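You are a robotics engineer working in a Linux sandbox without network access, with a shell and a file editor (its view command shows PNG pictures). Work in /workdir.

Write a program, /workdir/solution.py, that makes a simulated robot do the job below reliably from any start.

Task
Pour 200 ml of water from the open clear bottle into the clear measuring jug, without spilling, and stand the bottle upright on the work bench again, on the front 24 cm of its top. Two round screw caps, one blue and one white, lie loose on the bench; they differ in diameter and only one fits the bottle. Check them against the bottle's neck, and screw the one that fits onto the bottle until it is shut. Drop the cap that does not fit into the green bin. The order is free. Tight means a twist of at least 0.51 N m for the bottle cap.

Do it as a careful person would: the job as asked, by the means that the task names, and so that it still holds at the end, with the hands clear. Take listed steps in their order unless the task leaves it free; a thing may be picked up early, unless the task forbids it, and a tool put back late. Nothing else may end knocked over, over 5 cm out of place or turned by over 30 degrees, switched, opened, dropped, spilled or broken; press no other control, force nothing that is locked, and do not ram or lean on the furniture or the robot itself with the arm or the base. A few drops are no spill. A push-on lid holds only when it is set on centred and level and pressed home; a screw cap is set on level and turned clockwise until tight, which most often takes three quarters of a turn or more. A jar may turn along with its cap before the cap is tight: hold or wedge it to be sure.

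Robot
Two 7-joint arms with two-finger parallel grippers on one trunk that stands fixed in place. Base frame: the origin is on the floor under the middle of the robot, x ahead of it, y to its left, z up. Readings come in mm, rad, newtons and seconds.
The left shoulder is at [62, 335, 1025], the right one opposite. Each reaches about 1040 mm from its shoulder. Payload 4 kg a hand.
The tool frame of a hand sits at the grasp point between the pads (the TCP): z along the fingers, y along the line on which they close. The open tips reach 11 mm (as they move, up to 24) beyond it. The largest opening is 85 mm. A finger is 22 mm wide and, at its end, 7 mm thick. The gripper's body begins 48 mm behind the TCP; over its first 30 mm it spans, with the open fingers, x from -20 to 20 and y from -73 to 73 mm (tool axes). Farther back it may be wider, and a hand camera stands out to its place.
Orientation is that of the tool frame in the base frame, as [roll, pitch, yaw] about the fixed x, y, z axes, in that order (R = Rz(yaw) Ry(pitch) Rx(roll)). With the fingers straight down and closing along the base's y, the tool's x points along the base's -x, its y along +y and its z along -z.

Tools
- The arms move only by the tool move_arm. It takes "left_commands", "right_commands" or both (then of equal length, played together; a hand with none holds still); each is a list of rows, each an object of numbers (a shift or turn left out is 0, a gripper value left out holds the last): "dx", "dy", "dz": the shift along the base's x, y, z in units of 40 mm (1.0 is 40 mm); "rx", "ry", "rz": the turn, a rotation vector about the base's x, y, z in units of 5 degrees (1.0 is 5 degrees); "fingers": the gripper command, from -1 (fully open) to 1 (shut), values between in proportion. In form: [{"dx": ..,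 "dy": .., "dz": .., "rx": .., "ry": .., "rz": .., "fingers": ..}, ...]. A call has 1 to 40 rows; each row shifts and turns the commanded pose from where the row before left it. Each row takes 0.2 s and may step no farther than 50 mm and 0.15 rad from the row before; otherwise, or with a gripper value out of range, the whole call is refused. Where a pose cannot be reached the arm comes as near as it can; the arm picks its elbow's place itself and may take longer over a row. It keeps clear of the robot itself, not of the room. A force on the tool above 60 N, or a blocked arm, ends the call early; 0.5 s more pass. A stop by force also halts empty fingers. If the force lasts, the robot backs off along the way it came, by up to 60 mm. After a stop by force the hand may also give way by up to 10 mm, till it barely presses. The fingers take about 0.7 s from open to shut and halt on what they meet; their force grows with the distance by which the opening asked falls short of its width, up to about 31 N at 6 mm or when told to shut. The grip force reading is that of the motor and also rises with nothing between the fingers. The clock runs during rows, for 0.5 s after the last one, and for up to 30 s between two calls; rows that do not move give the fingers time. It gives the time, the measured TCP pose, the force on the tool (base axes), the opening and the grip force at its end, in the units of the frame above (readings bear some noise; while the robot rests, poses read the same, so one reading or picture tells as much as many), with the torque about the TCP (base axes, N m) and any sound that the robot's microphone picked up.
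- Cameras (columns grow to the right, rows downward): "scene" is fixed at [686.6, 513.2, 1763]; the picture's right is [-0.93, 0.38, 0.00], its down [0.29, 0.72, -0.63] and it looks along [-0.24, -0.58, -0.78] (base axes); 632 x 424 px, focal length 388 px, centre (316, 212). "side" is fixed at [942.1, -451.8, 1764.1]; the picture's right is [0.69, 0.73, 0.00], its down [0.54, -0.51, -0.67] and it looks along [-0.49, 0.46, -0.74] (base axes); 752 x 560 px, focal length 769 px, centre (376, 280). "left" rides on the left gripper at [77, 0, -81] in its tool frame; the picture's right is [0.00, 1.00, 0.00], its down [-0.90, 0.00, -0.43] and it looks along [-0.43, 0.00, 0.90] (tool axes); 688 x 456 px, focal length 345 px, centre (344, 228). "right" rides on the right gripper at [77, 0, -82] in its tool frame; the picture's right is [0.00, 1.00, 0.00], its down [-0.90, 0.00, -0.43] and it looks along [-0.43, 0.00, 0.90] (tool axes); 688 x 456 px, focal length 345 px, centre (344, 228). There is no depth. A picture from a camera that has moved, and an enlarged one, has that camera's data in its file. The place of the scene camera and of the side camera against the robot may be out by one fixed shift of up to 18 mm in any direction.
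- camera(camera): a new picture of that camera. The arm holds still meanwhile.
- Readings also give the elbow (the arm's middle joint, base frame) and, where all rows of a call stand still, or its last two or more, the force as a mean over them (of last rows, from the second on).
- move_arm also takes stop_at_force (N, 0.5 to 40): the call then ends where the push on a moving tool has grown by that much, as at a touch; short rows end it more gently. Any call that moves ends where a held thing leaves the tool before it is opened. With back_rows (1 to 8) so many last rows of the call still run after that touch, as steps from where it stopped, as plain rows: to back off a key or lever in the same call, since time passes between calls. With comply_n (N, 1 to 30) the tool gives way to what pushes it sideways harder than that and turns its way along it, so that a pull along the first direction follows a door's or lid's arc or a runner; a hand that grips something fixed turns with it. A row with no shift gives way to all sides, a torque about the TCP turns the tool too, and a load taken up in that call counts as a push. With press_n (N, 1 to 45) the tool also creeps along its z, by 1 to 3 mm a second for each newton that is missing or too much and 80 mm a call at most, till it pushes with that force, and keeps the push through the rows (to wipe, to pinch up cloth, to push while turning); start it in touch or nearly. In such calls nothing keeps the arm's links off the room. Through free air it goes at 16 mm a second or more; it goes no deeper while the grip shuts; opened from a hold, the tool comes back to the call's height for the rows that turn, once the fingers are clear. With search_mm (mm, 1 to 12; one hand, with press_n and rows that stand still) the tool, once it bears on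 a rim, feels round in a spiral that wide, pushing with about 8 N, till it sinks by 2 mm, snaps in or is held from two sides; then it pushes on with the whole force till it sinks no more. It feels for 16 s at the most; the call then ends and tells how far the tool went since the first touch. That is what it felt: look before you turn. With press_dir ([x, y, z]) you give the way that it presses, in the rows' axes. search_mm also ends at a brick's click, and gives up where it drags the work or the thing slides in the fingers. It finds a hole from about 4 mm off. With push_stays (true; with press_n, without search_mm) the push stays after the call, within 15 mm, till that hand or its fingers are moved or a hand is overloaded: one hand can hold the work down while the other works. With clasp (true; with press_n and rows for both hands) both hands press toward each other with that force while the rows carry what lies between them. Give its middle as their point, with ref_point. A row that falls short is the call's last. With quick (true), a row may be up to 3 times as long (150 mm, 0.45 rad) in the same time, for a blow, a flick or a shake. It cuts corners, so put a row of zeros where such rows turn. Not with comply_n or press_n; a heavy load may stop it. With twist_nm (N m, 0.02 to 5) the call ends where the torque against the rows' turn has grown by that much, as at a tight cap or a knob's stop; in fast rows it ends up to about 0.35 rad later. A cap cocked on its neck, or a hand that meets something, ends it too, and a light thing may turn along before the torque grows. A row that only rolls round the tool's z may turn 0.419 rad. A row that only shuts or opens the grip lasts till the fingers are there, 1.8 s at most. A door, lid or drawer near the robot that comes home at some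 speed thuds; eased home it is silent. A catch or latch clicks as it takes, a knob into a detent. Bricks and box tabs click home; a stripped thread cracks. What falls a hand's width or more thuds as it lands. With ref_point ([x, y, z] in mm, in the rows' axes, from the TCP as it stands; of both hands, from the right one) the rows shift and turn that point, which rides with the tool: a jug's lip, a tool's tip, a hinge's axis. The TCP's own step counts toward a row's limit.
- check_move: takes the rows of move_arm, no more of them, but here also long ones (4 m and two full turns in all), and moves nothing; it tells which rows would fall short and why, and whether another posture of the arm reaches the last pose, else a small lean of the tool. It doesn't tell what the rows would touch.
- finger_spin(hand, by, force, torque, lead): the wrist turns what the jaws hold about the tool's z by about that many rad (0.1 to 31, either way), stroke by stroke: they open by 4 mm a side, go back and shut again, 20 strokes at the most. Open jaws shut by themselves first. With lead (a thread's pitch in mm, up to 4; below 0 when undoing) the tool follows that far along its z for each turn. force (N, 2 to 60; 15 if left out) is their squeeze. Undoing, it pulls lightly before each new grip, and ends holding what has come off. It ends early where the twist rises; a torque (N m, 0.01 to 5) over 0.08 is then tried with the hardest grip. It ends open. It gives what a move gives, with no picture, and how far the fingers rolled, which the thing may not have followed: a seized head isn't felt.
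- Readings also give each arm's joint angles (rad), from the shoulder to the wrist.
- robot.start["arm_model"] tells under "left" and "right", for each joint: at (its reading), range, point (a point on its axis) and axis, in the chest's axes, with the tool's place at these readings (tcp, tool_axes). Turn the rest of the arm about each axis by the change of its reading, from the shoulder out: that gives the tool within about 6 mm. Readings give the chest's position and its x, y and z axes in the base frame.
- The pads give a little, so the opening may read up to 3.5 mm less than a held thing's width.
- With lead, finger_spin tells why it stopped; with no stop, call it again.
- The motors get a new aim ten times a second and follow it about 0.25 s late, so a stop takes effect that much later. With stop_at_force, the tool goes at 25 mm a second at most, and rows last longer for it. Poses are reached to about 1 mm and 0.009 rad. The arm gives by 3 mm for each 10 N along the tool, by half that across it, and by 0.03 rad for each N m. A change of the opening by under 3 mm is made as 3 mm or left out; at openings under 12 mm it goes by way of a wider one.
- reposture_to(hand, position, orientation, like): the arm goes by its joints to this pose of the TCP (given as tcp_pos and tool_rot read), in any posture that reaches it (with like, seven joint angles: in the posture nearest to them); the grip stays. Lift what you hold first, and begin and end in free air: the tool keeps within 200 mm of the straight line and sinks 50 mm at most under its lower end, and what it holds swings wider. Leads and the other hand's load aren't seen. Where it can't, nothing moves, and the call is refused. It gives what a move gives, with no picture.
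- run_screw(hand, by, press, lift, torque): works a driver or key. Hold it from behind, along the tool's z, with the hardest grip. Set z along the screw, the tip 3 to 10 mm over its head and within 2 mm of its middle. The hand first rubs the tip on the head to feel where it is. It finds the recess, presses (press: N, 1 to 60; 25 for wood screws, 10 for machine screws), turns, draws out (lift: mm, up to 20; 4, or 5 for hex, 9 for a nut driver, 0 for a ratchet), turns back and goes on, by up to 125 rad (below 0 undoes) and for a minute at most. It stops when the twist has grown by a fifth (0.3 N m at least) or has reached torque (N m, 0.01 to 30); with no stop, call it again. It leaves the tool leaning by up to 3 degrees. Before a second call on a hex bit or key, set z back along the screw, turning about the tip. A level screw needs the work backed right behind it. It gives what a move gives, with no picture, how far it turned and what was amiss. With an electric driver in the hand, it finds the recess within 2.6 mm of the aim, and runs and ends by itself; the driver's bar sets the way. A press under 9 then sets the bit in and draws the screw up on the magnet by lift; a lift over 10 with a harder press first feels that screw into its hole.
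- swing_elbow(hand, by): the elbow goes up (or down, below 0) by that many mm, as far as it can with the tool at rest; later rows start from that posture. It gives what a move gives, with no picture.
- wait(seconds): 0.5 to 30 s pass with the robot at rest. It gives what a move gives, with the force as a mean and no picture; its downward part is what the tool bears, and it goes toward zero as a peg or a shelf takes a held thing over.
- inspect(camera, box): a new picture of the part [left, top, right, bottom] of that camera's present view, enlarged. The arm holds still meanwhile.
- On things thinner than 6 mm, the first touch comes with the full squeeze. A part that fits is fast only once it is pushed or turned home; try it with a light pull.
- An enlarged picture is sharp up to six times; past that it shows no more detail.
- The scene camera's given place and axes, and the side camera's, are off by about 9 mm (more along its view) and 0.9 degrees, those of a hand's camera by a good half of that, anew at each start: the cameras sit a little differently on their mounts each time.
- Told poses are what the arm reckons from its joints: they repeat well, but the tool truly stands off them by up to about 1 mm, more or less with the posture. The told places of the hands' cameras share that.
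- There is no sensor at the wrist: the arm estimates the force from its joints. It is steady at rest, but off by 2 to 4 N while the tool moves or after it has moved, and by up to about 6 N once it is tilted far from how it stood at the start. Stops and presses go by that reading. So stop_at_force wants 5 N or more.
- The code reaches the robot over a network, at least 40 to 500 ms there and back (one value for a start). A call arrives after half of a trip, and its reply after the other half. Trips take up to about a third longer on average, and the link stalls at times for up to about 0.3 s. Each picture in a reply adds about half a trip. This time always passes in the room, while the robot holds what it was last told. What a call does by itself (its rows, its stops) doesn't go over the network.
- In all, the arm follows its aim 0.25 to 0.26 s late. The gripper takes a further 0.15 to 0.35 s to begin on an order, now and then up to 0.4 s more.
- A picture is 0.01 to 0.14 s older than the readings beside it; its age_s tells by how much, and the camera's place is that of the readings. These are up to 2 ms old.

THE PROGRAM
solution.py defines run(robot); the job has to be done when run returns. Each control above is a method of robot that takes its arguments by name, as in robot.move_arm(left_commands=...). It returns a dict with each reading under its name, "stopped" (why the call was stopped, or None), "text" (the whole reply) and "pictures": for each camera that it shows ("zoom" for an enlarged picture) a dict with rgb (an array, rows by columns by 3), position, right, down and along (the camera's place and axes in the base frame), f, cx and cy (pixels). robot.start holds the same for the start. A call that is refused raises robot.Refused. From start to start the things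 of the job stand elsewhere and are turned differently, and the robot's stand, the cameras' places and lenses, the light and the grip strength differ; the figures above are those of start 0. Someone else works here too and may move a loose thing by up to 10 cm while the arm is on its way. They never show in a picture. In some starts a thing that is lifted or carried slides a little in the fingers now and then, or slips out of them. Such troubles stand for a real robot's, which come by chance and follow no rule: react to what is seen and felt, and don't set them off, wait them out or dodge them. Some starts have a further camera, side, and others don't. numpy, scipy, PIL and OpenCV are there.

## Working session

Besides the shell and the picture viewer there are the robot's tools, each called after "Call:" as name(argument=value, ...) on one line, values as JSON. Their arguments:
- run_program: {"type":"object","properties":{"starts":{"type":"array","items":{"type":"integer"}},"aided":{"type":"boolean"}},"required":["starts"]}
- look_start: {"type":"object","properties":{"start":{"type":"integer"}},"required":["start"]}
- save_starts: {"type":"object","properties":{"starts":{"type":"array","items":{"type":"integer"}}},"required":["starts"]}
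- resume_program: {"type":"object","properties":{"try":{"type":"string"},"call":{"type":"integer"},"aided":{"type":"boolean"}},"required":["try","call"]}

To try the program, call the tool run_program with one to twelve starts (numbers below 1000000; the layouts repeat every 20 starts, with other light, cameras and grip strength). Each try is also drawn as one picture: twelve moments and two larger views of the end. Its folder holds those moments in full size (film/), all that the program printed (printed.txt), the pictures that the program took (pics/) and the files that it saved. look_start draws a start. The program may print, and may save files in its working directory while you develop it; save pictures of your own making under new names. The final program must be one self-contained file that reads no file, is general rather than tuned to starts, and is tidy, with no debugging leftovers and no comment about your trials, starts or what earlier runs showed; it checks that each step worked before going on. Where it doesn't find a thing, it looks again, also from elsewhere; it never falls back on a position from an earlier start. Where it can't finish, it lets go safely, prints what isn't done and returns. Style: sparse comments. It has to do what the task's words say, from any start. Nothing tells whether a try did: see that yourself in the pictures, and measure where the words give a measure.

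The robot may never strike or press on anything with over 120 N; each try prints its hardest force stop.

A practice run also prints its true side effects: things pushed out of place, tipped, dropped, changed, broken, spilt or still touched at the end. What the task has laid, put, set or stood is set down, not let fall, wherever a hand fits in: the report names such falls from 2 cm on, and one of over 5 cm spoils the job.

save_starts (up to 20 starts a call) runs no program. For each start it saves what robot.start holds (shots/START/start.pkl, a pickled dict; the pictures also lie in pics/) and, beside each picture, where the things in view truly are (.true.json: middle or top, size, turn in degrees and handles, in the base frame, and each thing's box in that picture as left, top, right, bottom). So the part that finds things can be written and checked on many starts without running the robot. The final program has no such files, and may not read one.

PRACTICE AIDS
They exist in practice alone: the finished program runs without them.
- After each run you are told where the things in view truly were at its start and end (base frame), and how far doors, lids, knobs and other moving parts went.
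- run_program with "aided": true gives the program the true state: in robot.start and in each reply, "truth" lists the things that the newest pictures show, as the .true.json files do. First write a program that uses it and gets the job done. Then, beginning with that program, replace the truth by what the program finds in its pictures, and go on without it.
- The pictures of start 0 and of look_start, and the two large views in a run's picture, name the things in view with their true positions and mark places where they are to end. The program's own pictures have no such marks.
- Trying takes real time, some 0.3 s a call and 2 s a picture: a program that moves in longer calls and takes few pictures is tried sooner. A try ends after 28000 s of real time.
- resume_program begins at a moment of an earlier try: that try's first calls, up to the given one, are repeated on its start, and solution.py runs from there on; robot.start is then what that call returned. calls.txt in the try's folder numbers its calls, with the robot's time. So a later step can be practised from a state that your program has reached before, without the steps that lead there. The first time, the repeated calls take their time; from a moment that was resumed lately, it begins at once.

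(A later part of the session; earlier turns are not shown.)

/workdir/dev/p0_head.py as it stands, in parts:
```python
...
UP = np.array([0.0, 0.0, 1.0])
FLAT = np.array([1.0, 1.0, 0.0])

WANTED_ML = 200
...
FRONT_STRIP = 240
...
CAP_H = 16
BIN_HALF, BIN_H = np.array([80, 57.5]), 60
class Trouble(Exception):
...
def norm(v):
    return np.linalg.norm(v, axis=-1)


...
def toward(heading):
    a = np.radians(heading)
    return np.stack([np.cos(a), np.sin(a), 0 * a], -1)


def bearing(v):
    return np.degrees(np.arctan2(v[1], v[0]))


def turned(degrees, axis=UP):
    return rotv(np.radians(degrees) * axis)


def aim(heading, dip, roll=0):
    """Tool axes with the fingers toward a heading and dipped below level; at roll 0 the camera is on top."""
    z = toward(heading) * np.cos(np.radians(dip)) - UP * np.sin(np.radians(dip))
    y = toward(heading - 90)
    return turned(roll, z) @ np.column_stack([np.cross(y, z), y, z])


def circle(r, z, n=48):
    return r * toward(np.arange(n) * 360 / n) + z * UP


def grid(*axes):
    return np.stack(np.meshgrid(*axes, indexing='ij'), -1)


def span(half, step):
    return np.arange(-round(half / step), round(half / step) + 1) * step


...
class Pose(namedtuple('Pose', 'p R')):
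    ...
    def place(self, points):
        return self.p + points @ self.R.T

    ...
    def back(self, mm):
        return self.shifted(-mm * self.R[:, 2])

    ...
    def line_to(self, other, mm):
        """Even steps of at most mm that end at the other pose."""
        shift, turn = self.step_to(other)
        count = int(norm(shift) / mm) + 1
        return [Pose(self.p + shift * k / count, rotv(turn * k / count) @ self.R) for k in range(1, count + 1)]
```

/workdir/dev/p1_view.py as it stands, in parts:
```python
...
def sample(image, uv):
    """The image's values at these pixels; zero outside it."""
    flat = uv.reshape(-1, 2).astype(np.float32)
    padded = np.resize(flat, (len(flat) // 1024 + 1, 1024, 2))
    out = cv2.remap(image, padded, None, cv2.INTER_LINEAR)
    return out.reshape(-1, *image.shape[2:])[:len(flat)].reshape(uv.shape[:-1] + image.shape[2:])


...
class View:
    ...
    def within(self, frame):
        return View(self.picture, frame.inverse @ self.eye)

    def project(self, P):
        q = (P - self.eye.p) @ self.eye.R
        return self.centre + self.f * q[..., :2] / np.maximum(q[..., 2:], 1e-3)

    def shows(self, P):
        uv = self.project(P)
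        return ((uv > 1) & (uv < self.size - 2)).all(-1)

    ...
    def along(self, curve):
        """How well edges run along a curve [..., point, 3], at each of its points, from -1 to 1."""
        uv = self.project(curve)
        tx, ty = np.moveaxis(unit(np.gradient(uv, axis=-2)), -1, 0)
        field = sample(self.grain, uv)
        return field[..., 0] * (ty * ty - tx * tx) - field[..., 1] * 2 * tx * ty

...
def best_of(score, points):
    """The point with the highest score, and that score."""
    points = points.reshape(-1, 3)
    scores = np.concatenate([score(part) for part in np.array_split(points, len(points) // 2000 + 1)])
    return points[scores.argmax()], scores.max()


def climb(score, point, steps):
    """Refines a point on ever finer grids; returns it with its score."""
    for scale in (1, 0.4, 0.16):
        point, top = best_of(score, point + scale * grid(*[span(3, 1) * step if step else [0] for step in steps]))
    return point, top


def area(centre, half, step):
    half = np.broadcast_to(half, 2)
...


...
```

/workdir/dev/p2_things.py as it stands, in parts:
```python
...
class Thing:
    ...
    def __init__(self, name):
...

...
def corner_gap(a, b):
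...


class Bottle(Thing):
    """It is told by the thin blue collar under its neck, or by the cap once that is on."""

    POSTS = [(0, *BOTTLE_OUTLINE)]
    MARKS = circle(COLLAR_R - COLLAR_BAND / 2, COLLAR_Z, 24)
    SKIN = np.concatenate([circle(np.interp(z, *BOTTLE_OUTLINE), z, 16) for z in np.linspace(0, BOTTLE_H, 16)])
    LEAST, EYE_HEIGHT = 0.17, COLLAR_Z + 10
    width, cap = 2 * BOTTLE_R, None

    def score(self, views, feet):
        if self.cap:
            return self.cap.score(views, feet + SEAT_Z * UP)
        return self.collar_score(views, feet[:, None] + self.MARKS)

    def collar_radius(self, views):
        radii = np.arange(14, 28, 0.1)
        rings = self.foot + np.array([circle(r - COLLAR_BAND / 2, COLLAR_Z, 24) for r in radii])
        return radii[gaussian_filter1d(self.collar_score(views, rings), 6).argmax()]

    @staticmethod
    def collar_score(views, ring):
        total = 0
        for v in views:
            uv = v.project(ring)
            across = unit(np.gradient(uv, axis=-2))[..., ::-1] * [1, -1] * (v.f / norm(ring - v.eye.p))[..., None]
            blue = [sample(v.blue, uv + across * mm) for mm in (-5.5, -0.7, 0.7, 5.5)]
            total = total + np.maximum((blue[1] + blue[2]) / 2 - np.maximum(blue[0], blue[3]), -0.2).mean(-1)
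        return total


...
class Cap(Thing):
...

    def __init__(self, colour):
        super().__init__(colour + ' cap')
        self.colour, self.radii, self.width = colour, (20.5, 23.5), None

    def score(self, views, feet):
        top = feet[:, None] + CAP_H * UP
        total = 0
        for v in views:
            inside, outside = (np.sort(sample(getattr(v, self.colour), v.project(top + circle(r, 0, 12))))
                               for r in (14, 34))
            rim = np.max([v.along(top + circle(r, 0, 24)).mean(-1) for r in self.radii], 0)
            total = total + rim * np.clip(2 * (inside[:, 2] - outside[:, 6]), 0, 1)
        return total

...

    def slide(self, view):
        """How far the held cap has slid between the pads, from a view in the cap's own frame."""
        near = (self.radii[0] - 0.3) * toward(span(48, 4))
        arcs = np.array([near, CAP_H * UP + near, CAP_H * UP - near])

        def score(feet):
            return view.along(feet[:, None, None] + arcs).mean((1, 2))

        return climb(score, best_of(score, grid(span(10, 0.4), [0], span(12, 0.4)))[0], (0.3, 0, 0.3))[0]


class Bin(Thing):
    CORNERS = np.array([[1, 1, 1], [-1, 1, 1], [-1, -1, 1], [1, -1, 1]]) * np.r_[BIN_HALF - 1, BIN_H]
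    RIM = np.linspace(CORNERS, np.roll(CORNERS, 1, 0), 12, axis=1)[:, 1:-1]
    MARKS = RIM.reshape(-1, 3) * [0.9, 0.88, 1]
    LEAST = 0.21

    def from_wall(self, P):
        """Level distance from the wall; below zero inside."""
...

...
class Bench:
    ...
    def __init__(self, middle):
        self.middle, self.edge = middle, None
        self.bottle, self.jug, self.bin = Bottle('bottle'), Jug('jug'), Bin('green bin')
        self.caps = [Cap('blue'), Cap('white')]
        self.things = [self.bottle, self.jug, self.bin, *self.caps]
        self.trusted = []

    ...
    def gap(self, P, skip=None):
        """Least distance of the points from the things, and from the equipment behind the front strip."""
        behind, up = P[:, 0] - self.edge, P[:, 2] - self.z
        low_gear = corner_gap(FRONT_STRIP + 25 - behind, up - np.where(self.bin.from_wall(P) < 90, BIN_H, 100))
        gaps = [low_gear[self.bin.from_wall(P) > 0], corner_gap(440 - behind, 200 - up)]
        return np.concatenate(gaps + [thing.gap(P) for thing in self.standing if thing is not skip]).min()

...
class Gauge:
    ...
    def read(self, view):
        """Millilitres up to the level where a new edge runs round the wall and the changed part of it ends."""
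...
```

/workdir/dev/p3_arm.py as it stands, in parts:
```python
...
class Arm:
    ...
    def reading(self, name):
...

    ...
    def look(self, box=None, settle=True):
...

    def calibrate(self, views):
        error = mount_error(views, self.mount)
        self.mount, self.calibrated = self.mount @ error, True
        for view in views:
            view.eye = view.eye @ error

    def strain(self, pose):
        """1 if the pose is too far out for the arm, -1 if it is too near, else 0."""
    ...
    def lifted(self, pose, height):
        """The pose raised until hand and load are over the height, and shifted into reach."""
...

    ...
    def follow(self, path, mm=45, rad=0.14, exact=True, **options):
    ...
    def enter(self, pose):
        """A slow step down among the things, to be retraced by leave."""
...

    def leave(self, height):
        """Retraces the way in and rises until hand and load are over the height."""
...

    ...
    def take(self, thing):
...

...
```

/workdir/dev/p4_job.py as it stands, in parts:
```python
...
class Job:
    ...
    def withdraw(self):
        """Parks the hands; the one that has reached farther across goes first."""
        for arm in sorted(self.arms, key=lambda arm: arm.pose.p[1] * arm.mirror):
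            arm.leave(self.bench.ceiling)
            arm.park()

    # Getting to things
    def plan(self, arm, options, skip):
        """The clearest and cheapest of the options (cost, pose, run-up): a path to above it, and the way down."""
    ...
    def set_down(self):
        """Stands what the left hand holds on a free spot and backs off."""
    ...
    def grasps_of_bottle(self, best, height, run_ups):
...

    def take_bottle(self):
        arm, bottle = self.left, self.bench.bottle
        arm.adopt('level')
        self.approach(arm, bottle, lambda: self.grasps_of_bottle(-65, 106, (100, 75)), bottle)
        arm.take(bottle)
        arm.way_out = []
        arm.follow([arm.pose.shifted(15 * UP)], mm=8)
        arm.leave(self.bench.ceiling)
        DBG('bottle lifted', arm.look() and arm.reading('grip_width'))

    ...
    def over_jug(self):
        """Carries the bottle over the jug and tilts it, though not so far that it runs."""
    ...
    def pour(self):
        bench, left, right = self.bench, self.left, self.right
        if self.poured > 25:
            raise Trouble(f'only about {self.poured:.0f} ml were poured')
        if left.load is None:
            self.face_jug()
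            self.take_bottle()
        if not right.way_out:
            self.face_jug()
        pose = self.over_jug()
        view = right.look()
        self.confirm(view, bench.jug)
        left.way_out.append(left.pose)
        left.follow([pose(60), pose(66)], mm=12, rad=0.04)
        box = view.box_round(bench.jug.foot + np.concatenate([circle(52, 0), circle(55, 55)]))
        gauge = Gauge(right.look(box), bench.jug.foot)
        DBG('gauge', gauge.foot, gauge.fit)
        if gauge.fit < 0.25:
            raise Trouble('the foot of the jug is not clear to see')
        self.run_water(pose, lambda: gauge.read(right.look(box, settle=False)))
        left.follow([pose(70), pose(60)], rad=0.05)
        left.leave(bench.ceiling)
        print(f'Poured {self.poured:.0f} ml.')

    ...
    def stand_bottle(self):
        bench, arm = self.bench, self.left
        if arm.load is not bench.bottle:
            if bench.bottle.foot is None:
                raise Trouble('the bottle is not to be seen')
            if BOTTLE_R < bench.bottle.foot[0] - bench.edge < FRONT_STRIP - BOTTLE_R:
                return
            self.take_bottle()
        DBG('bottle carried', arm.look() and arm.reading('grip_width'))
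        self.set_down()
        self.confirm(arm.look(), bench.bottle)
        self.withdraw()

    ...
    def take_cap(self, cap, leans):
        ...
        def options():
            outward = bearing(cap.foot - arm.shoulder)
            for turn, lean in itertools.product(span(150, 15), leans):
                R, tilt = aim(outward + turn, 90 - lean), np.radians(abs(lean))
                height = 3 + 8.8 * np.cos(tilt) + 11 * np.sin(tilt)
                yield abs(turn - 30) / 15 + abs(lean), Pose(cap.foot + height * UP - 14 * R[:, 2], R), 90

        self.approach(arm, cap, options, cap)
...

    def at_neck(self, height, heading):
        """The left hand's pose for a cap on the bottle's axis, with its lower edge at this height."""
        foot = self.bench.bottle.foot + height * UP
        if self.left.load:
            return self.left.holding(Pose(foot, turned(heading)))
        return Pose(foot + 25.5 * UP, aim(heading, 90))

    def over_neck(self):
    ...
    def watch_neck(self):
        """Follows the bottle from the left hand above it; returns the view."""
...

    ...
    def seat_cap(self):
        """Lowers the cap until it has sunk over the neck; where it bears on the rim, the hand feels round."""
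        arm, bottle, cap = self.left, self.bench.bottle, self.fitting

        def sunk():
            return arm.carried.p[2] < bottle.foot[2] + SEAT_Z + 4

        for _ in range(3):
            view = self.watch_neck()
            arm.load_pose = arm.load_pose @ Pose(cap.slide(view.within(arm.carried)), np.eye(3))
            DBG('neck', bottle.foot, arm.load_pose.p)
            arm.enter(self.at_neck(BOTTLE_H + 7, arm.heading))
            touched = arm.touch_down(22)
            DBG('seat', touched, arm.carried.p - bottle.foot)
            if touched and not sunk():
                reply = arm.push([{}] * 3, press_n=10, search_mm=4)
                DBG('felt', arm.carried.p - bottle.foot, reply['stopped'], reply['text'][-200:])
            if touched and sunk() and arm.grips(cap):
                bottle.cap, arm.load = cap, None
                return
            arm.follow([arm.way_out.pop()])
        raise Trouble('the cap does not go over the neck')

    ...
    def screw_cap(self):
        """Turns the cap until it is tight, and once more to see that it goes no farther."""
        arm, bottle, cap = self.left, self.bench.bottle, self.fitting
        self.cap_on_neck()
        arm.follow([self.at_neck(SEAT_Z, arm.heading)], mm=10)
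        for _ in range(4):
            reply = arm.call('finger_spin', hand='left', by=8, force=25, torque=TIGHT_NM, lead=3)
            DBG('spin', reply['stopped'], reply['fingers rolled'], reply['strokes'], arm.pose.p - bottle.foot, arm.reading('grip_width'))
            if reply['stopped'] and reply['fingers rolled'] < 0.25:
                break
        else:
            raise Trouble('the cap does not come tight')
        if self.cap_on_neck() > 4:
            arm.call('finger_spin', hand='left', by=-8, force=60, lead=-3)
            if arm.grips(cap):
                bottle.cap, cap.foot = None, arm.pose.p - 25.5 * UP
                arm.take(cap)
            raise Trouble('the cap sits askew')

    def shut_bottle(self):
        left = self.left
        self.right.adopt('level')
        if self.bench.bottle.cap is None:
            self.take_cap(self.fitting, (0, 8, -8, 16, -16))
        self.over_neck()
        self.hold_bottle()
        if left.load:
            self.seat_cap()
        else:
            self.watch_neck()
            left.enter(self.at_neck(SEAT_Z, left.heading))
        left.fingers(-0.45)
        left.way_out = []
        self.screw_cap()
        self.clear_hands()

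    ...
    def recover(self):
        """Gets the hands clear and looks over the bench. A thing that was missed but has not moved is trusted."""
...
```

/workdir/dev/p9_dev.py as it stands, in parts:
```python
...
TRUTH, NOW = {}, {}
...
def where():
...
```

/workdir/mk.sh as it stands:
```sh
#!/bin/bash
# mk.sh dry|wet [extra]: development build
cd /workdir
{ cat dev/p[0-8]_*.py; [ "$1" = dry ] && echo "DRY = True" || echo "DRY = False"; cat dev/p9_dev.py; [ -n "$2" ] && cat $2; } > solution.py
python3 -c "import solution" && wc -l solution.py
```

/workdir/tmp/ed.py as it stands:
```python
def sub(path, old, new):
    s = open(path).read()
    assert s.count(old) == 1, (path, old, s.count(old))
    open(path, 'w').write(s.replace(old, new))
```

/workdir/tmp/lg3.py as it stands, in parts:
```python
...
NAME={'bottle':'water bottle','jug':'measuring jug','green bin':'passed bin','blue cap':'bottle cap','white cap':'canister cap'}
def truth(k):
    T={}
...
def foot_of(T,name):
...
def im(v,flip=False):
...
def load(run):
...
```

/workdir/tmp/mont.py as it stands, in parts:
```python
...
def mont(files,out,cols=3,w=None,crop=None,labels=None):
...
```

```bash
cd /workdir && cat > tmp/off.py <<'E'
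exec(open('/workdir/tmp/lg3.py').read())
def DBG(*a): pass
class Fake:
    class Refused(Exception): pass
def job_for(k):
    r=Fake(); r.start=pickle.load(open(f'/workdir/shots/{k}/start.pkl','rb'))
    j=Job(r); T=truth(k); b=j.bench; b.middle[2]=880
    for t in b.things:
        t.foot=foot_of(T,t.name); t.yaw=T[NAME[t.name]]['yaw']
    b.edge=T['bottle cap']['centre'][0]-103
    b.caps[0].radii,b.caps[1].radii=(20.7,),(23.7,); b.caps[0].width,b.caps[1].width=42,48
    j.fitting,j.spare=b.caps
    return j
def rate(j,arm,options,skip):
    out=[]
    for cost,pose,run_up in options:
        near=pose.back(run_up)
        if arm.strain(pose) or arm.strain(near): out.append((cost,pose,run_up,None,(arm.strain(pose),arm.strain(near)))); continue
        way=[arm.lifted(near,j.bench.ceiling),near,pose]
        gap=min(j.bench.gap(np.concatenate([s.place(arm.body) for s in a.line_to(e,30)]),sk) for a,e,sk in ((way[0],near,None),(near,pose,skip)))
        out.append((cost,pose,run_up,gap,way))
    return out
E
cat > tmp/r6.py <<'E'
exec(open('/workdir/tmp/off.py').read())
j=job_for(13)
for cost,pose,run_up,gap,x in rate(j,j.left,j.grasps_of_bottle(-65,106,(100,75)),j.bench.bottle):
    print(round(bearing(pose.R[:,2])),round(np.degrees(np.arcsin(-pose.R[2,2]))),run_up,None if gap is None else round(gap),x if gap is None else '', round(norm(pose.back(run_up+j.left.hand).p-j.left.shoulder)))
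print(j.left.upper,j.left.fore,j.left.hand,j.left.shoulder)
E
python3 tmp/r6.py; cat dev/kin.py; cat tmp/lay.py | head -30
```

```text
-113 10 100 -8  641
-113 10 75 -8  628
-113 18 100 -3  639
-113 18 75 -3  626
-105 10 100 -8  592
-105 10 75 -8  581
-105 18 100 -3  592
-105 18 75 -3  581
-97 10 100 -8  541
-97 10 75 -8  533
-97 18 100 -3  543
-97 18 75 -3  534
-89 10 100 1  488
-89 10 75 1  482
-89 18 100 1  492
-89 18 75 1  485
-81 10 100 0  434
-81 10 75 0  430
-81 18 100 1  439
-81 18 75 1  435
-73 10 100 1  378
-73 10 75 1  377
-73 18 100 1  386
-73 18 75 1  385
-65 10 100 2  322
-65 10 75 2  325
-65 18 100 3  334
-65 18 75 3  336
-57 10 100 None (0, -1) 267
-57 10 75 None (0, -1) 274
-57 18 100 None (0, -1) 283
-57 18 75 None (0, -1) 289
-49 10 100 None (-1, -1) 215
-49 10 75 None (-1, -1) 228
-49 18 100 None (-1, -1) 237
-49 18 75 None (-1, -1) 247
-41 10 100 None (-1, -1) 172
-41 10 75 None (-1, -1) 190
-41 18 100 None (-1, -1) 200
-41 18 75 None (-1, -1) 214
-33 10 100 None (-1, -1) 145
-33 10 75 None (-1, -1) 168
-33 18 100 None (-1, -1) 178
-33 18 75 None (-1, -1) 195
-25 10 100 None (-1, -1) 145
-25 10 75 None (-1, -1) 168
-25 18 100 None (-1, -1) 178
-25 18 75 None (-1, -1) 195
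-17 10 100 None (-1, -1) 172
-17 10 75 None (-1, -1) 190
-17 18 100 None (-1, -1) 199
-17 18 75 None (-1, -1) 214
420.799904942955 314.4135652289831 309.50003231017604 [  62.73  334.78 1024.6 ]
import numpy as np
from scipy.spatial.transform import Rotation as Rot

def rotv(v):
    v = np.asarray(v, float)
    a = np.linalg.norm(v)
    if a < 1e-12:
        return np.eye(3)
    x, y, z = v / a
    K = np.array([[0, -z, y], [z, 0, -x], [-y, x, 0]])
    return np.eye(3) + np.sin(a) * K + (1 - np.cos(a)) * K @ K

def logv(R):
    return Rot.from_matrix(R).as_rotvec()

def aim(heading, dip, roll=0.0):
    """Tool axes: fingers toward heading, dipped below level (degrees), camera on top at roll 0."""
    h, d = np.radians([heading, dip])
    z = np.array([np.cos(h) * np.cos(d), np.sin(h) * np.cos(d), -np.sin(d)])
    y = np.array([np.sin(h), -np.cos(h), 0.0])
    return rotv(z * np.radians(roll)) @ np.column_stack([np.cross(y, z), y, z])

class Kin:
    def __init__(self, start, side):
        m = start['arm_model'][side]
        C = np.array(start['chest axes'], float).T
        c = np.array(start['chest position'], float)
        self.at = np.array(m['at']); self.lo, self.hi = np.array(m['range']).T
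        self.pt = np.array(m['point']) @ C.T + c
        self.ax = np.array(m['axis']) @ C.T
        self.ax /= np.linalg.norm(self.ax, axis=1)[:, None]
        self.tcp = C @ m['tcp'] + c
        self.R = Rot.from_matrix(C @ np.array(m['tool_axes']).T).as_matrix()
    def fk(self, q):
        R, t = np.eye(3), np.zeros(3)
        pts, axs = [], []
        for p, a, d in zip(self.pt, self.ax, q - self.at):
            pts.append(R @ p + t); axs.append(R @ a)
            J = rotv(a * d)
            t = t + R @ (p - J @ p); R = R @ J
        return R @ self.tcp + t, R @ self.R, np.array(pts), np.array(axs)
    def ik(self, p, R, q0, iters=80, margin=0.08):
        q = np.array(q0, float)
        for _ in range(iters):
            pc, Rc, pts, axs = self.fk(q)
            e = np.r_[(p - pc) / 300, logv(R @ Rc.T)]
            if np.abs(e).max() < 1e-3:
                return q, True
            J = np.vstack([np.cross(axs, pc - pts).T / 300, axs.T])
            for _ in range(3):
                dq = J.T @ np.linalg.solve(J @ J.T + 0.003 * np.eye(6), e)
                bad = ((q >= self.hi - margin) & (dq > 0)) | ((q <= self.lo + margin) & (dq < 0))
                if not bad.any(): break
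                J[:, bad] = 0
            q = np.clip(q + dq * min(1, 0.3 / max(np.abs(dq).max(), 1e-9)), self.lo + margin, self.hi - margin)
        return q, False
exec(open('tmp/lg3.py').read())
for k in range(20):
    T=truth(k)
    print(k,' '.join(f"{n[:5]} {foot_of(T,n)[:2].round().astype(int)}" for n in NAME if NAME[n] in T), 'jugyaw',round(T['measuring jug']['yaw']) if 'measuring jug' in T else None,'binyaw',round(T['passed bin']['yaw']), 'red',np.round(T['rework bin']['centre'][:2]) if 'rework bin' in T else None)
print({n:t for n,t in truth(0).items()})
```

```bash
cd /workdir && python3 - <<'E'
exec(open('/workdir/tmp/lg3.py').read())
for k in (0,13,1):
    T=truth(k); e=T['bottle cap']['centre'][0]-103; y0=T['bottle cap']['centre'][1]-120
    print(k,[(n,(np.array(t.get('centre',t.get('top')))-[e,y0,880]).tolist(),t.get('size')) for n,t in T.items()])
vs,calls=load('013_start13')
mont([im(vs[i]) for i in (2,3,7,8)],'tmp/m1.png',2)
E
python3 tmp/lay.py | head -20
```

```text
0 [('water bottle', [212.0, -1.0, 99.0], [72.0, 72.0, 198.0]), ('measuring jug', [210.0, -279.0, 72.0], [173.0, 120.0, 145.0]), ('bench front edge', [123.0, -100.0, 0.0], [230.0, 2000.0]), ('canister cap', [103.0, -80.0, 8.0], [48.0, 48.0, 16.0]), ('passed bin', [280.0, 162.0, 30.0], [160.0, 115.0, 60.0]), ('bottle cap', [103.0, 120.0, 8.0], [42.0, 42.0, 16.0])]
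13 [('water bottle', [209.0, 23.0, 99.0], [72.0, 72.0, 198.0]), ('measuring jug', [191.0, -241.0, 72.0], [173.0, 120.0, 145.0]), ('bench front edge', [123.0, -100.0, 0.0], [230.0, 2000.0]), ('canister cap', [103.0, -80.0, 8.0], [48.0, 48.0, 16.0]), ('passed bin', [353.0, 200.0, 30.0], [160.0, 115.0, 60.0]), ('bottle cap', [103.0, 120.0, 8.0], [42.0, 42.0, 16.0]), ('green start button', [318.0, -210.0, 81.0], None), ('tester power switch', [320.0, -390.0, 86.0], None)]
1 [('water bottle', [215.0, -26.0, 99.0], [72.0, 72.0, 198.0]), ('measuring jug', [187.0, -273.0, 72.0], [173.0, 120.0, 145.0]), ('bench front edge', [123.0, -100.0, 0.0], [230.0, 2000.0]), ('canister cap', [103.0, -80.0, 8.0], [48.0, 48.0, 16.0]), ('passed bin', [353.0, 200.0, 30.0], [160.0, 115.0, 60.0]), ('bottle cap', [103.0, 120.0, 8.0], [42.0, 42.0, 16.0])]
0 bottl [589  -1] jug [ 586 -265] green [657 162] blue  [480 120] white [480 -80] jugyaw -86 binyaw 44 red None
1 bottl [642 -76] jug [ 628 -327] green [780 150] blue  [530  70] white [ 530 -130] jugyaw 165 binyaw 180 red None
2 bottl [585  54] jug [ 544 -216] green [730 200] blue  [480 120] white [480 -80] jugyaw 11 binyaw 180 red None
3 bottl [492  12] jug [ 533 -256] green [680 139] blue  [480 120] white [480 -80] jugyaw 63 binyaw -153 red None
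4 bottl [569 -88] jug [ 577 -288] green [693 186] blue  [480 120] white [480 -80] jugyaw -74 binyaw 176 red None
5 bottl [600  -8] jug [ 588 -242] green [731 215] blue  [480 170] white [480 -30] jugyaw 88 binyaw -150 red None
6 bottl [584 -74] jug [ 560 -277] green [703 172] blue  [480 120] white [480 -80] jugyaw 95 binyaw 35 red None
7 bottl [603  61] jug [ 560 -200] green [730 200] blue  [480 120] white [480 -80] jugyaw 180 binyaw 180 red None
8 bottl [557 -32] jug [ 573 -312] green [691 106] blue  [480  70] white [ 480 -130] jugyaw 61 binyaw 79 red None
9 bottl [621 -65] jug [ 592 -279] green [684 149] blue  [530 120] white [530 -80] jugyaw 171 binyaw -86 red None
10 bottl [ 524 -120] jug [ 524 -291] green [649 117] blue  [430  70] white [ 430 -130] jugyaw -149 binyaw -147 red None
11 bottl [564 -97] jug [ 572 -404] green [730 150] blue  [480  70] white [ 480 -130] jugyaw 131 binyaw 180 red None
12 bottl [597   1] jug [ 572 -239] green [646 215] blue  [480 170] white [480 -30] jugyaw 133 binyaw -101 red None
13 bottl [536  73] jug [ 505 -197] green [680 250] blue  [430 170] white [430 -30] jugyaw 25 binyaw 180 red None
14 bottl [584 -20] jug [ 567 -336] green [667 168] blue  [480 120] white [480 -80] jugyaw 123 binyaw 47 red None
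15 bottl [571 -32] jug [ 584 -239] green [654 204] blue  [480 170] white [480 -30] jugyaw 119 binyaw -159 red None
16 bottl [566 -26] jug [ 580 -291] green [786 170] blue  [480 120] white [480 -80] jugyaw -159 binyaw 177 red None
17 bottl [546 -45] jug [ 548 -338] green [633 107] blue  [480  70] white [ 480 -130] jugyaw -13 binyaw 21 red None
18 bottl [561  -7] jug [ 543 -261] green [674 174] blue  [480 170] white [480 -30] jugyaw -10 binyaw 32 red None
19 bottl [577 -38] jug [ 561 -282] green [670 182] blue  [480 120] white [480 -80] jugyaw 35 binyaw -92 red None
```

View /workdir/start0/pics/000_side.png

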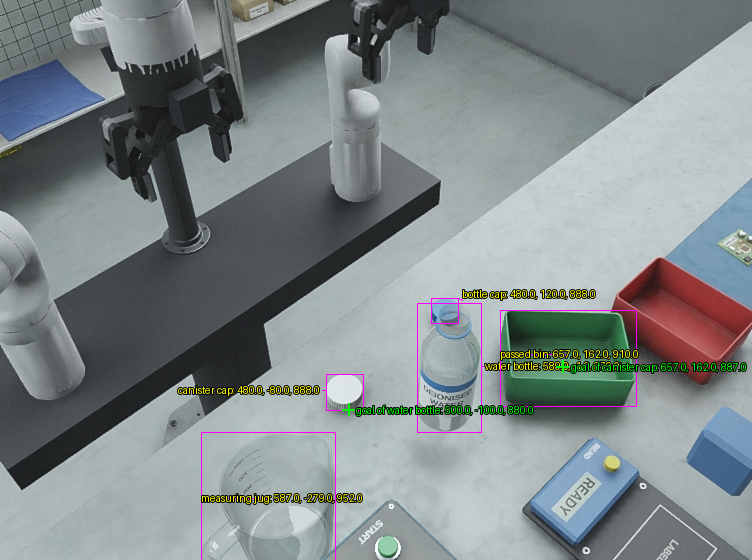

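View /workdir/tmp/m1.png

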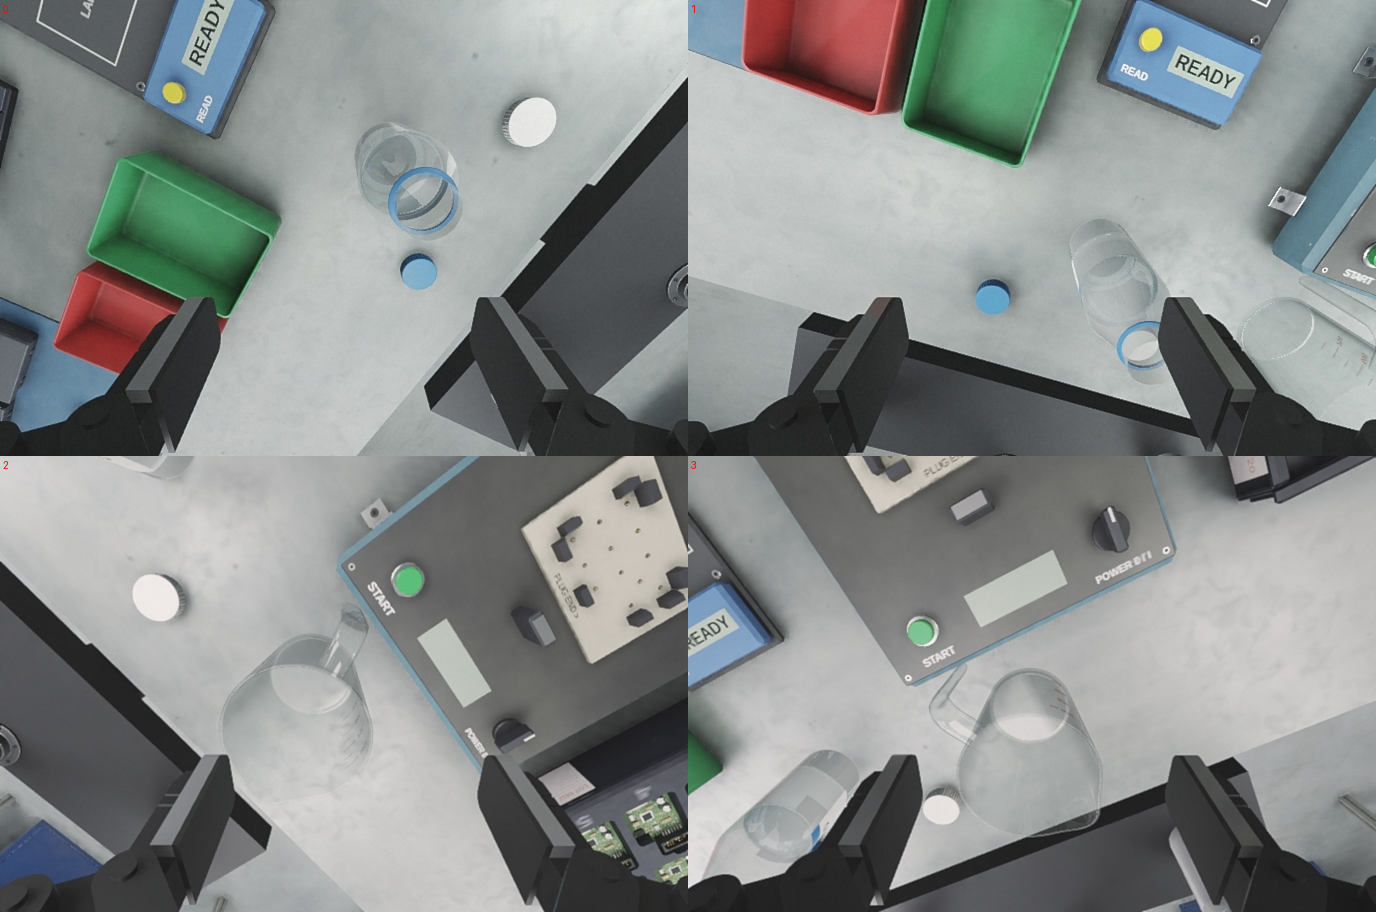

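```bash
cd /workdir && cat > tmp/r7.py <<'E'
exec(open('/workdir/tmp/lg3.py').read())
def score2(self, views, feet, slack, k=2):
    top = feet[:, None] + CAP_H * UP
    total = 0
    for v in views:
        inside, outside = (np.sort(sample(getattr(v, self.colour), v.project(top + circle(r, 0, 12)))) for r in (14, 34))
        rim = np.max([v.along(top + circle(r, 0, 24)).mean(-1) for r in self.radii], 0)
        total = total + rim * np.clip(2 * (inside[:, k] - outside[:, 6]) + slack, 0, 1)
    return total
places=area(np.array([600,-30,880.]),(280,690),3)
for run,sl in [('013_start14',slice(0,10)),('013_start14','rec'),('013_start1',slice(0,10)),('013_start8',slice(0,10)),('013_start13',slice(0,10))]:
    vs,calls=load(run)
    V=[v for v in vs if 'recover' in v.tag][:10] if sl=='rec' else vs[sl]
    foot=np.r_[V[-1].truth['canister cap']['centre'][:2],880.]
    for slack,k in ((0,2),(3,2),(2,6),(3,6),(5,6)):
        cap=Cap('white')
        if sl=='rec': cap.radii=(23.7,)
        f=lambda feet:score2(cap,V,feet,slack,k)
        far=places[norm(places-foot)>20]
        a=climb(f,foot,(1.5,1.5,0)); b=climb(f,best_of(f,far)[0],(1.5,1.5,0))
        print(run,sl=='rec',slack,k,'true',(a[0]-foot)[:2],round(a[1],2),'of',round(sum(v.shows(foot+Cap.MARKS).mean() for v in V),1),'false',b[0][:2],round(b[1],2),'of',round(sum(v.shows(b[0]+Cap.MARKS).mean() for v in V),1))
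E
python3 tmp/r7.py
```

```text
013_start14 False 0 2 true [-0.36 -0.36] 6.88 of 9.2 false [775.86  72.06] 1.35 of 7.3
013_start14 False 3 2 true [-0.24 -0.24] 7.05 of 9.2 false [812.64 -11.76] 1.95 of 7.6
013_start14 False 2 6 true [-0.36 -0.24] 7.06 of 9.2 false [770.64  73.5 ] 2.22 of 7.4
013_start14 False 3 6 true [-0.36 -0.24] 7.06 of 9.2 false [770.64  73.5 ] 2.22 of 7.4
013_start14 False 5 6 true [-0.36 -0.24] 7.06 of 9.2 false [479.7 121.2] 3.16 of 8.2
013_start14 True 0 2 true [ 7.02 -6.42] 1.4 of 9.0 false [776.16  72.6 ] 1.25 of 5.1
013_start14 True 3 2 true [ 1.86 -1.92] 4.32 of 9.0 false [ 672. -183.] 1.39 of 8.1
013_start14 True 2 6 true [ 0.   -0.36] 4.9 of 9.0 false [465.42 -91.98] 2.29 of 9.0
013_start14 True 3 6 true [ 0.  -0.6] 4.89 of 9.0 false [ 672.   -179.34] 1.53 of 8.2
013_start14 True 5 6 true [ 0.   -0.96] 4.86 of 9.0 false [ 672.36 -163.5 ] 1.72 of 8.7
013_start1 False 0 2 true [-0.24  0.  ] 7.25 of 8.1 false [829.38  25.74] 1.21 of 6.1
013_start1 False 3 2 true [-0.24  0.  ] 7.33 of 8.1 false [864.6  18.6] 1.77 of 5.2
013_start1 False 2 6 true [-0.24  0.  ] 7.33 of 8.1 false [865.5   18.24] 1.76 of 5.2
013_start1 False 3 6 true [-0.24  0.  ] 7.33 of 8.1 false [864.6  18.6] 1.77 of 5.2
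013_start1 False 5 6 true [-0.24  0.  ] 7.33 of 8.1 false [537.36  59.52] 2.02 of 8.5
013_start8 False 0 2 true [-0.24 -0.24] 6.31 of 8.4 false [711.   97.5] 1.52 of 8.9
013_start8 False 3 2 true [-0.24 -0.24] 6.49 of 8.4 false [812.1  22.5] 2.76 of 7.0
013_start8 False 2 6 true [ 0.   -0.24] 6.43 of 8.4 false [813.24  20.4 ] 3.13 of 7.0
013_start8 False 3 6 true [ 0.   -0.24] 6.43 of 8.4 false [812.64  21.6 ] 3.17 of 7.0
013_start8 False 5 6 true [ 0.   -0.24] 6.43 of 8.4 false [812.64  21.6 ] 3.17 of 7.0
013_start13 False 0 2 true [-0.24  0.24] 7.18 of 8.8 false [ 483.12 -187.38] 1.61 of 7.7
013_start13 False 3 2 true [-0.24  0.24] 7.55 of 8.8 false [ 482.64 -187.14] 2.18 of 7.7
013_start13 False 2 6 true [0.12 0.54] 7.95 of 8.8 false [ 482.64 -187.14] 2.18 of 7.7
013_start13 False 3 6 true [0.12 0.54] 7.95 of 8.8 false [ 482.64 -187.14] 2.18 of 7.7
013_start13 False 5 6 true [-0.12  0.54] 7.95 of 8.8 false [ 482.64 -187.14] 2.18 of 7.7
```

```bash
cd /workdir && python3 - <<'E'
exec(open('tmp/ed.py').read())
sub('dev/p0_head.py', "FLAT = np.array([1.0, 1.0, 0.0])\n", "LEFT = np.array([0.0, 1.0, 0.0])\nFLAT = np.array([1.0, 1.0, 0.0])\n")
sub('dev/p2_things.py', '''    def __init__(self, colour):
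        super().__init__(colour + ' cap')
        self.colour, self.radii, self.width = colour, (20.5, 23.5), None
''', '''    def __init__(self, colour, shade):
        """Shade allows for the dimmer inside of a cap that lies open side up."""
        super().__init__(colour + ' cap')
        self.colour, self.shade, self.radii, self.width = colour, shade, (20.5, 23.5), None
''')
sub('dev/p2_things.py', "np.clip(2 * (inside[:, 2] - outside[:, 6]), 0, 1)", "np.clip(2 * (inside[:, 2] + self.shade - outside[:, 6]), 0, 1)")
sub('dev/p2_things.py', "[Cap('blue'), Cap('white')]", "[Cap('blue', 0), Cap('white', 2)]")
sub('dev/p2_things.py', '''        return climb(score, best_of(score, grid(span(10, 0.4), [0], span(12, 0.4)))[0], (0.3, 0, 0.3))[0]
''', '''        return climb(score, best_of(score, grid(span(10, 0.4), [0], span(12, 0.4)))[0], (0.3, 0, 0.3))[0]

    def open_side_up(self, view):
        """Whether a view in the cap's own frame shows the line where its inner wall meets its floor."""
        far = (self.radii[0] - 2) * toward(180 + span(40, 4))
        DBG('open side', [round(float(view.along(far + z * UP).mean()), 2) for z in range(0, 10)])
        return max(view.along(far + z * UP).mean() for z in range(0, 6)) > 0.3
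''')
sub('dev/p2_things.py', '''    def collar_radius(self, views):
''', '''    def slide(self, view):
        """How far the held bottle has slid down between the pads, from a view in the bottle's own frame."""
        foot, score = best_of(lambda feet: self.score([view], feet), grid(span(8, 1), [0], np.arange(-36, 4.0)))
        DBG('bottle slide', foot, score)
        return foot * UP * (score > self.LEAST)

    def collar_radius(self, views):
''')
sub('dev/p2_things.py', '''        """Least distance of the points from the things, and from the equipment behind the front strip."""
        behind, up = P[:, 0] - self.edge, P[:, 2] - self.z
        low_gear = corner_gap(FRONT_STRIP + 25 - behind, up - np.where(self.bin.from_wall(P) < 90, BIN_H, 100))
        gaps = [low_gear[self.bin.from_wall(P) > 0], corner_gap(440 - behind, 200 - up)]
''', '''        """Least distance of the points from the things and from the equipment behind the front strip.

        The low equipment is not located, so its zone only counts as a tight fit.
        """
        behind, up = P[:, 0] - self.edge, P[:, 2] - self.z
        low_gear = corner_gap(FRONT_STRIP + 25 - behind, up - np.where(self.bin.from_wall(P) < 90, BIN_H, 100))
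        gaps = [np.maximum(low_gear, 8 + low_gear / 25)[self.bin.from_wall(P) > 0], corner_gap(440 - behind, 200 - up)]
''')
sub('dev/p3_arm.py', '''    def calibrate(self, views):
''', '''    def follow_slide(self, view):
        """Corrects the load's pose in the hand by what the view shows."""
        self.load_pose = self.load_pose @ Pose(self.load.slide(view.within(self.carried)), np.eye(3))

    def calibrate(self, views):
''')
sub('dev/p4_job.py', '''            view = self.watch_neck()
            arm.load_pose = arm.load_pose @ Pose(cap.slide(view.within(arm.carried)), np.eye(3))
''', '''            arm.follow_slide(self.watch_neck())
''')
sub('dev/p4_job.py', "self.grasps_of_bottle(-65, 106, (100, 75))", "self.grasps_of_bottle(-65, 96, (100, 75))")
sub('dev/p4_job.py', '''        arm.leave(self.bench.ceiling)
        DBG('bottle lifted', arm.look() and arm.reading('grip_width'))
''', '''        arm.leave(self.bench.ceiling)
        arm.follow_slide(arm.look())
''')
sub('dev/p4_job.py', '''        pose = self.over_jug()
''', '''        pose = self.over_jug()
        left.follow_slide(left.look())
''')
sub('dev/p4_job.py', '''        DBG('bottle carried', arm.look() and arm.reading('grip_width'))
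''', '''        arm.follow_slide(arm.look())
''')
sub('dev/p4_job.py', '''                R, tilt = aim(outward + turn, 90 - lean), np.radians(abs(lean))
                height = 3 + 8.8 * np.cos(tilt) + 11 * np.sin(tilt)
                yield abs(turn - 30) / 15 + abs(lean), Pose(cap.foot + height * UP - 14 * R[:, 2], R), 90
''', '''                yield abs(turn - 30) / 15 + abs(lean), Pose(cap.foot, turned(outward + turn)) @ cap.grasp(lean), 90
''')
sub('dev/p2_things.py', '''    def slide(self, view):
        """How far the held cap''', '''    @staticmethod
    def grasp(lean):
        """The tool's pose in the cap's own frame, leaning by so many degrees, with the fingertips just off the bench."""
        tilt = np.radians(abs(lean))
        return Pose((3 + 8.8 * np.cos(tilt) + 11 * np.sin(tilt)) * UP, aim(0, 90 - lean)).back(14)

    def slide(self, view):
        """How far the held cap''')
sub('dev/p4_job.py', '''        return Pose(foot + 25.5 * UP, aim(heading, 90))
''', '''        return Pose(foot, turned(heading)) @ Cap.grasp(0)
''')
sub('dev/p4_job.py', "arm.pose.p - 25.5 * UP", "arm.pose.p - cap.grasp(0).p")
sub('dev/p4_job.py', '''    def at_neck(self, height, heading):
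''', '''    def turn_over(self, cap):
        """Takes the cap at a slant and stands it on its edge, then takes it anew and tips it on by another quarter."""
        arm, r, quarter = self.left, cap.width / 2, turned(-90, LEFT)
        self.take_cap(cap, (52,))
        arm.load_pose = arm.load_pose @ Pose(np.array([r, 0, CAP_H / 2]), quarter)
        self.set_down()
        arm.leave(self.bench.ceiling)
        tipped = Pose(cap.foot, turned(arm.heading)) @ Pose(np.array([CAP_H / 2, 0, r]), quarter)
        path, (_, near, pose) = self.plan(arm, [(0, tipped @ cap.grasp(-38), 90)], cap)
        arm.follow(path)
        arm.enter(near)
        arm.enter(pose)
        arm.take(cap)
        arm.load_pose = cap.grasp(-38).inverse
        arm.leave(self.bench.ceiling)
        self.set_down()
        arm.leave(self.bench.ceiling)

    def fetch_fitting_cap(self):
        arm, cap = self.left, self.fitting
        for _ in range(3):
            self.take_cap(cap, (0, 8, -8, 16, -16))
            view = arm.look()
            arm.follow_slide(view)
            if not cap.open_side_up(view.within(arm.carried)):
                return
            self.set_down()
            arm.leave(self.bench.ceiling)
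            self.turn_over(cap)
        raise Trouble(f'the {cap.name} stays open side up')

    def at_neck(self, height, heading):
''')
sub('dev/p4_job.py', '''            self.take_cap(self.fitting, (0, 8, -8, 16, -16))
        self.over_neck()
''', '''            self.fetch_fitting_cap()
        self.over_neck()
''')
E
cat > dev/x_flip.py <<'E'

_pour = Job.pour
def pour(self):
    if not hasattr(self, 'flipped'):
        self.flipped = True
        for cap in (self.spare, self.fitting):
            self.take_cap(cap, span(36, 6)); self.left.look(); self.set_down(); self.left.leave(self.bench.ceiling)
            self.turn_over(cap)
            self.left.look()
            DBG('flipped', cap.name, cap.foot, TRUTH[NAME[cap.name]])
        self.withdraw()
        self.trouble = Trouble('test'); self.recover()
    _pour(self)
Job.pour = pour
E
./mk.sh dry dev/x_flip.py
```

```text
1384 solution.py
```

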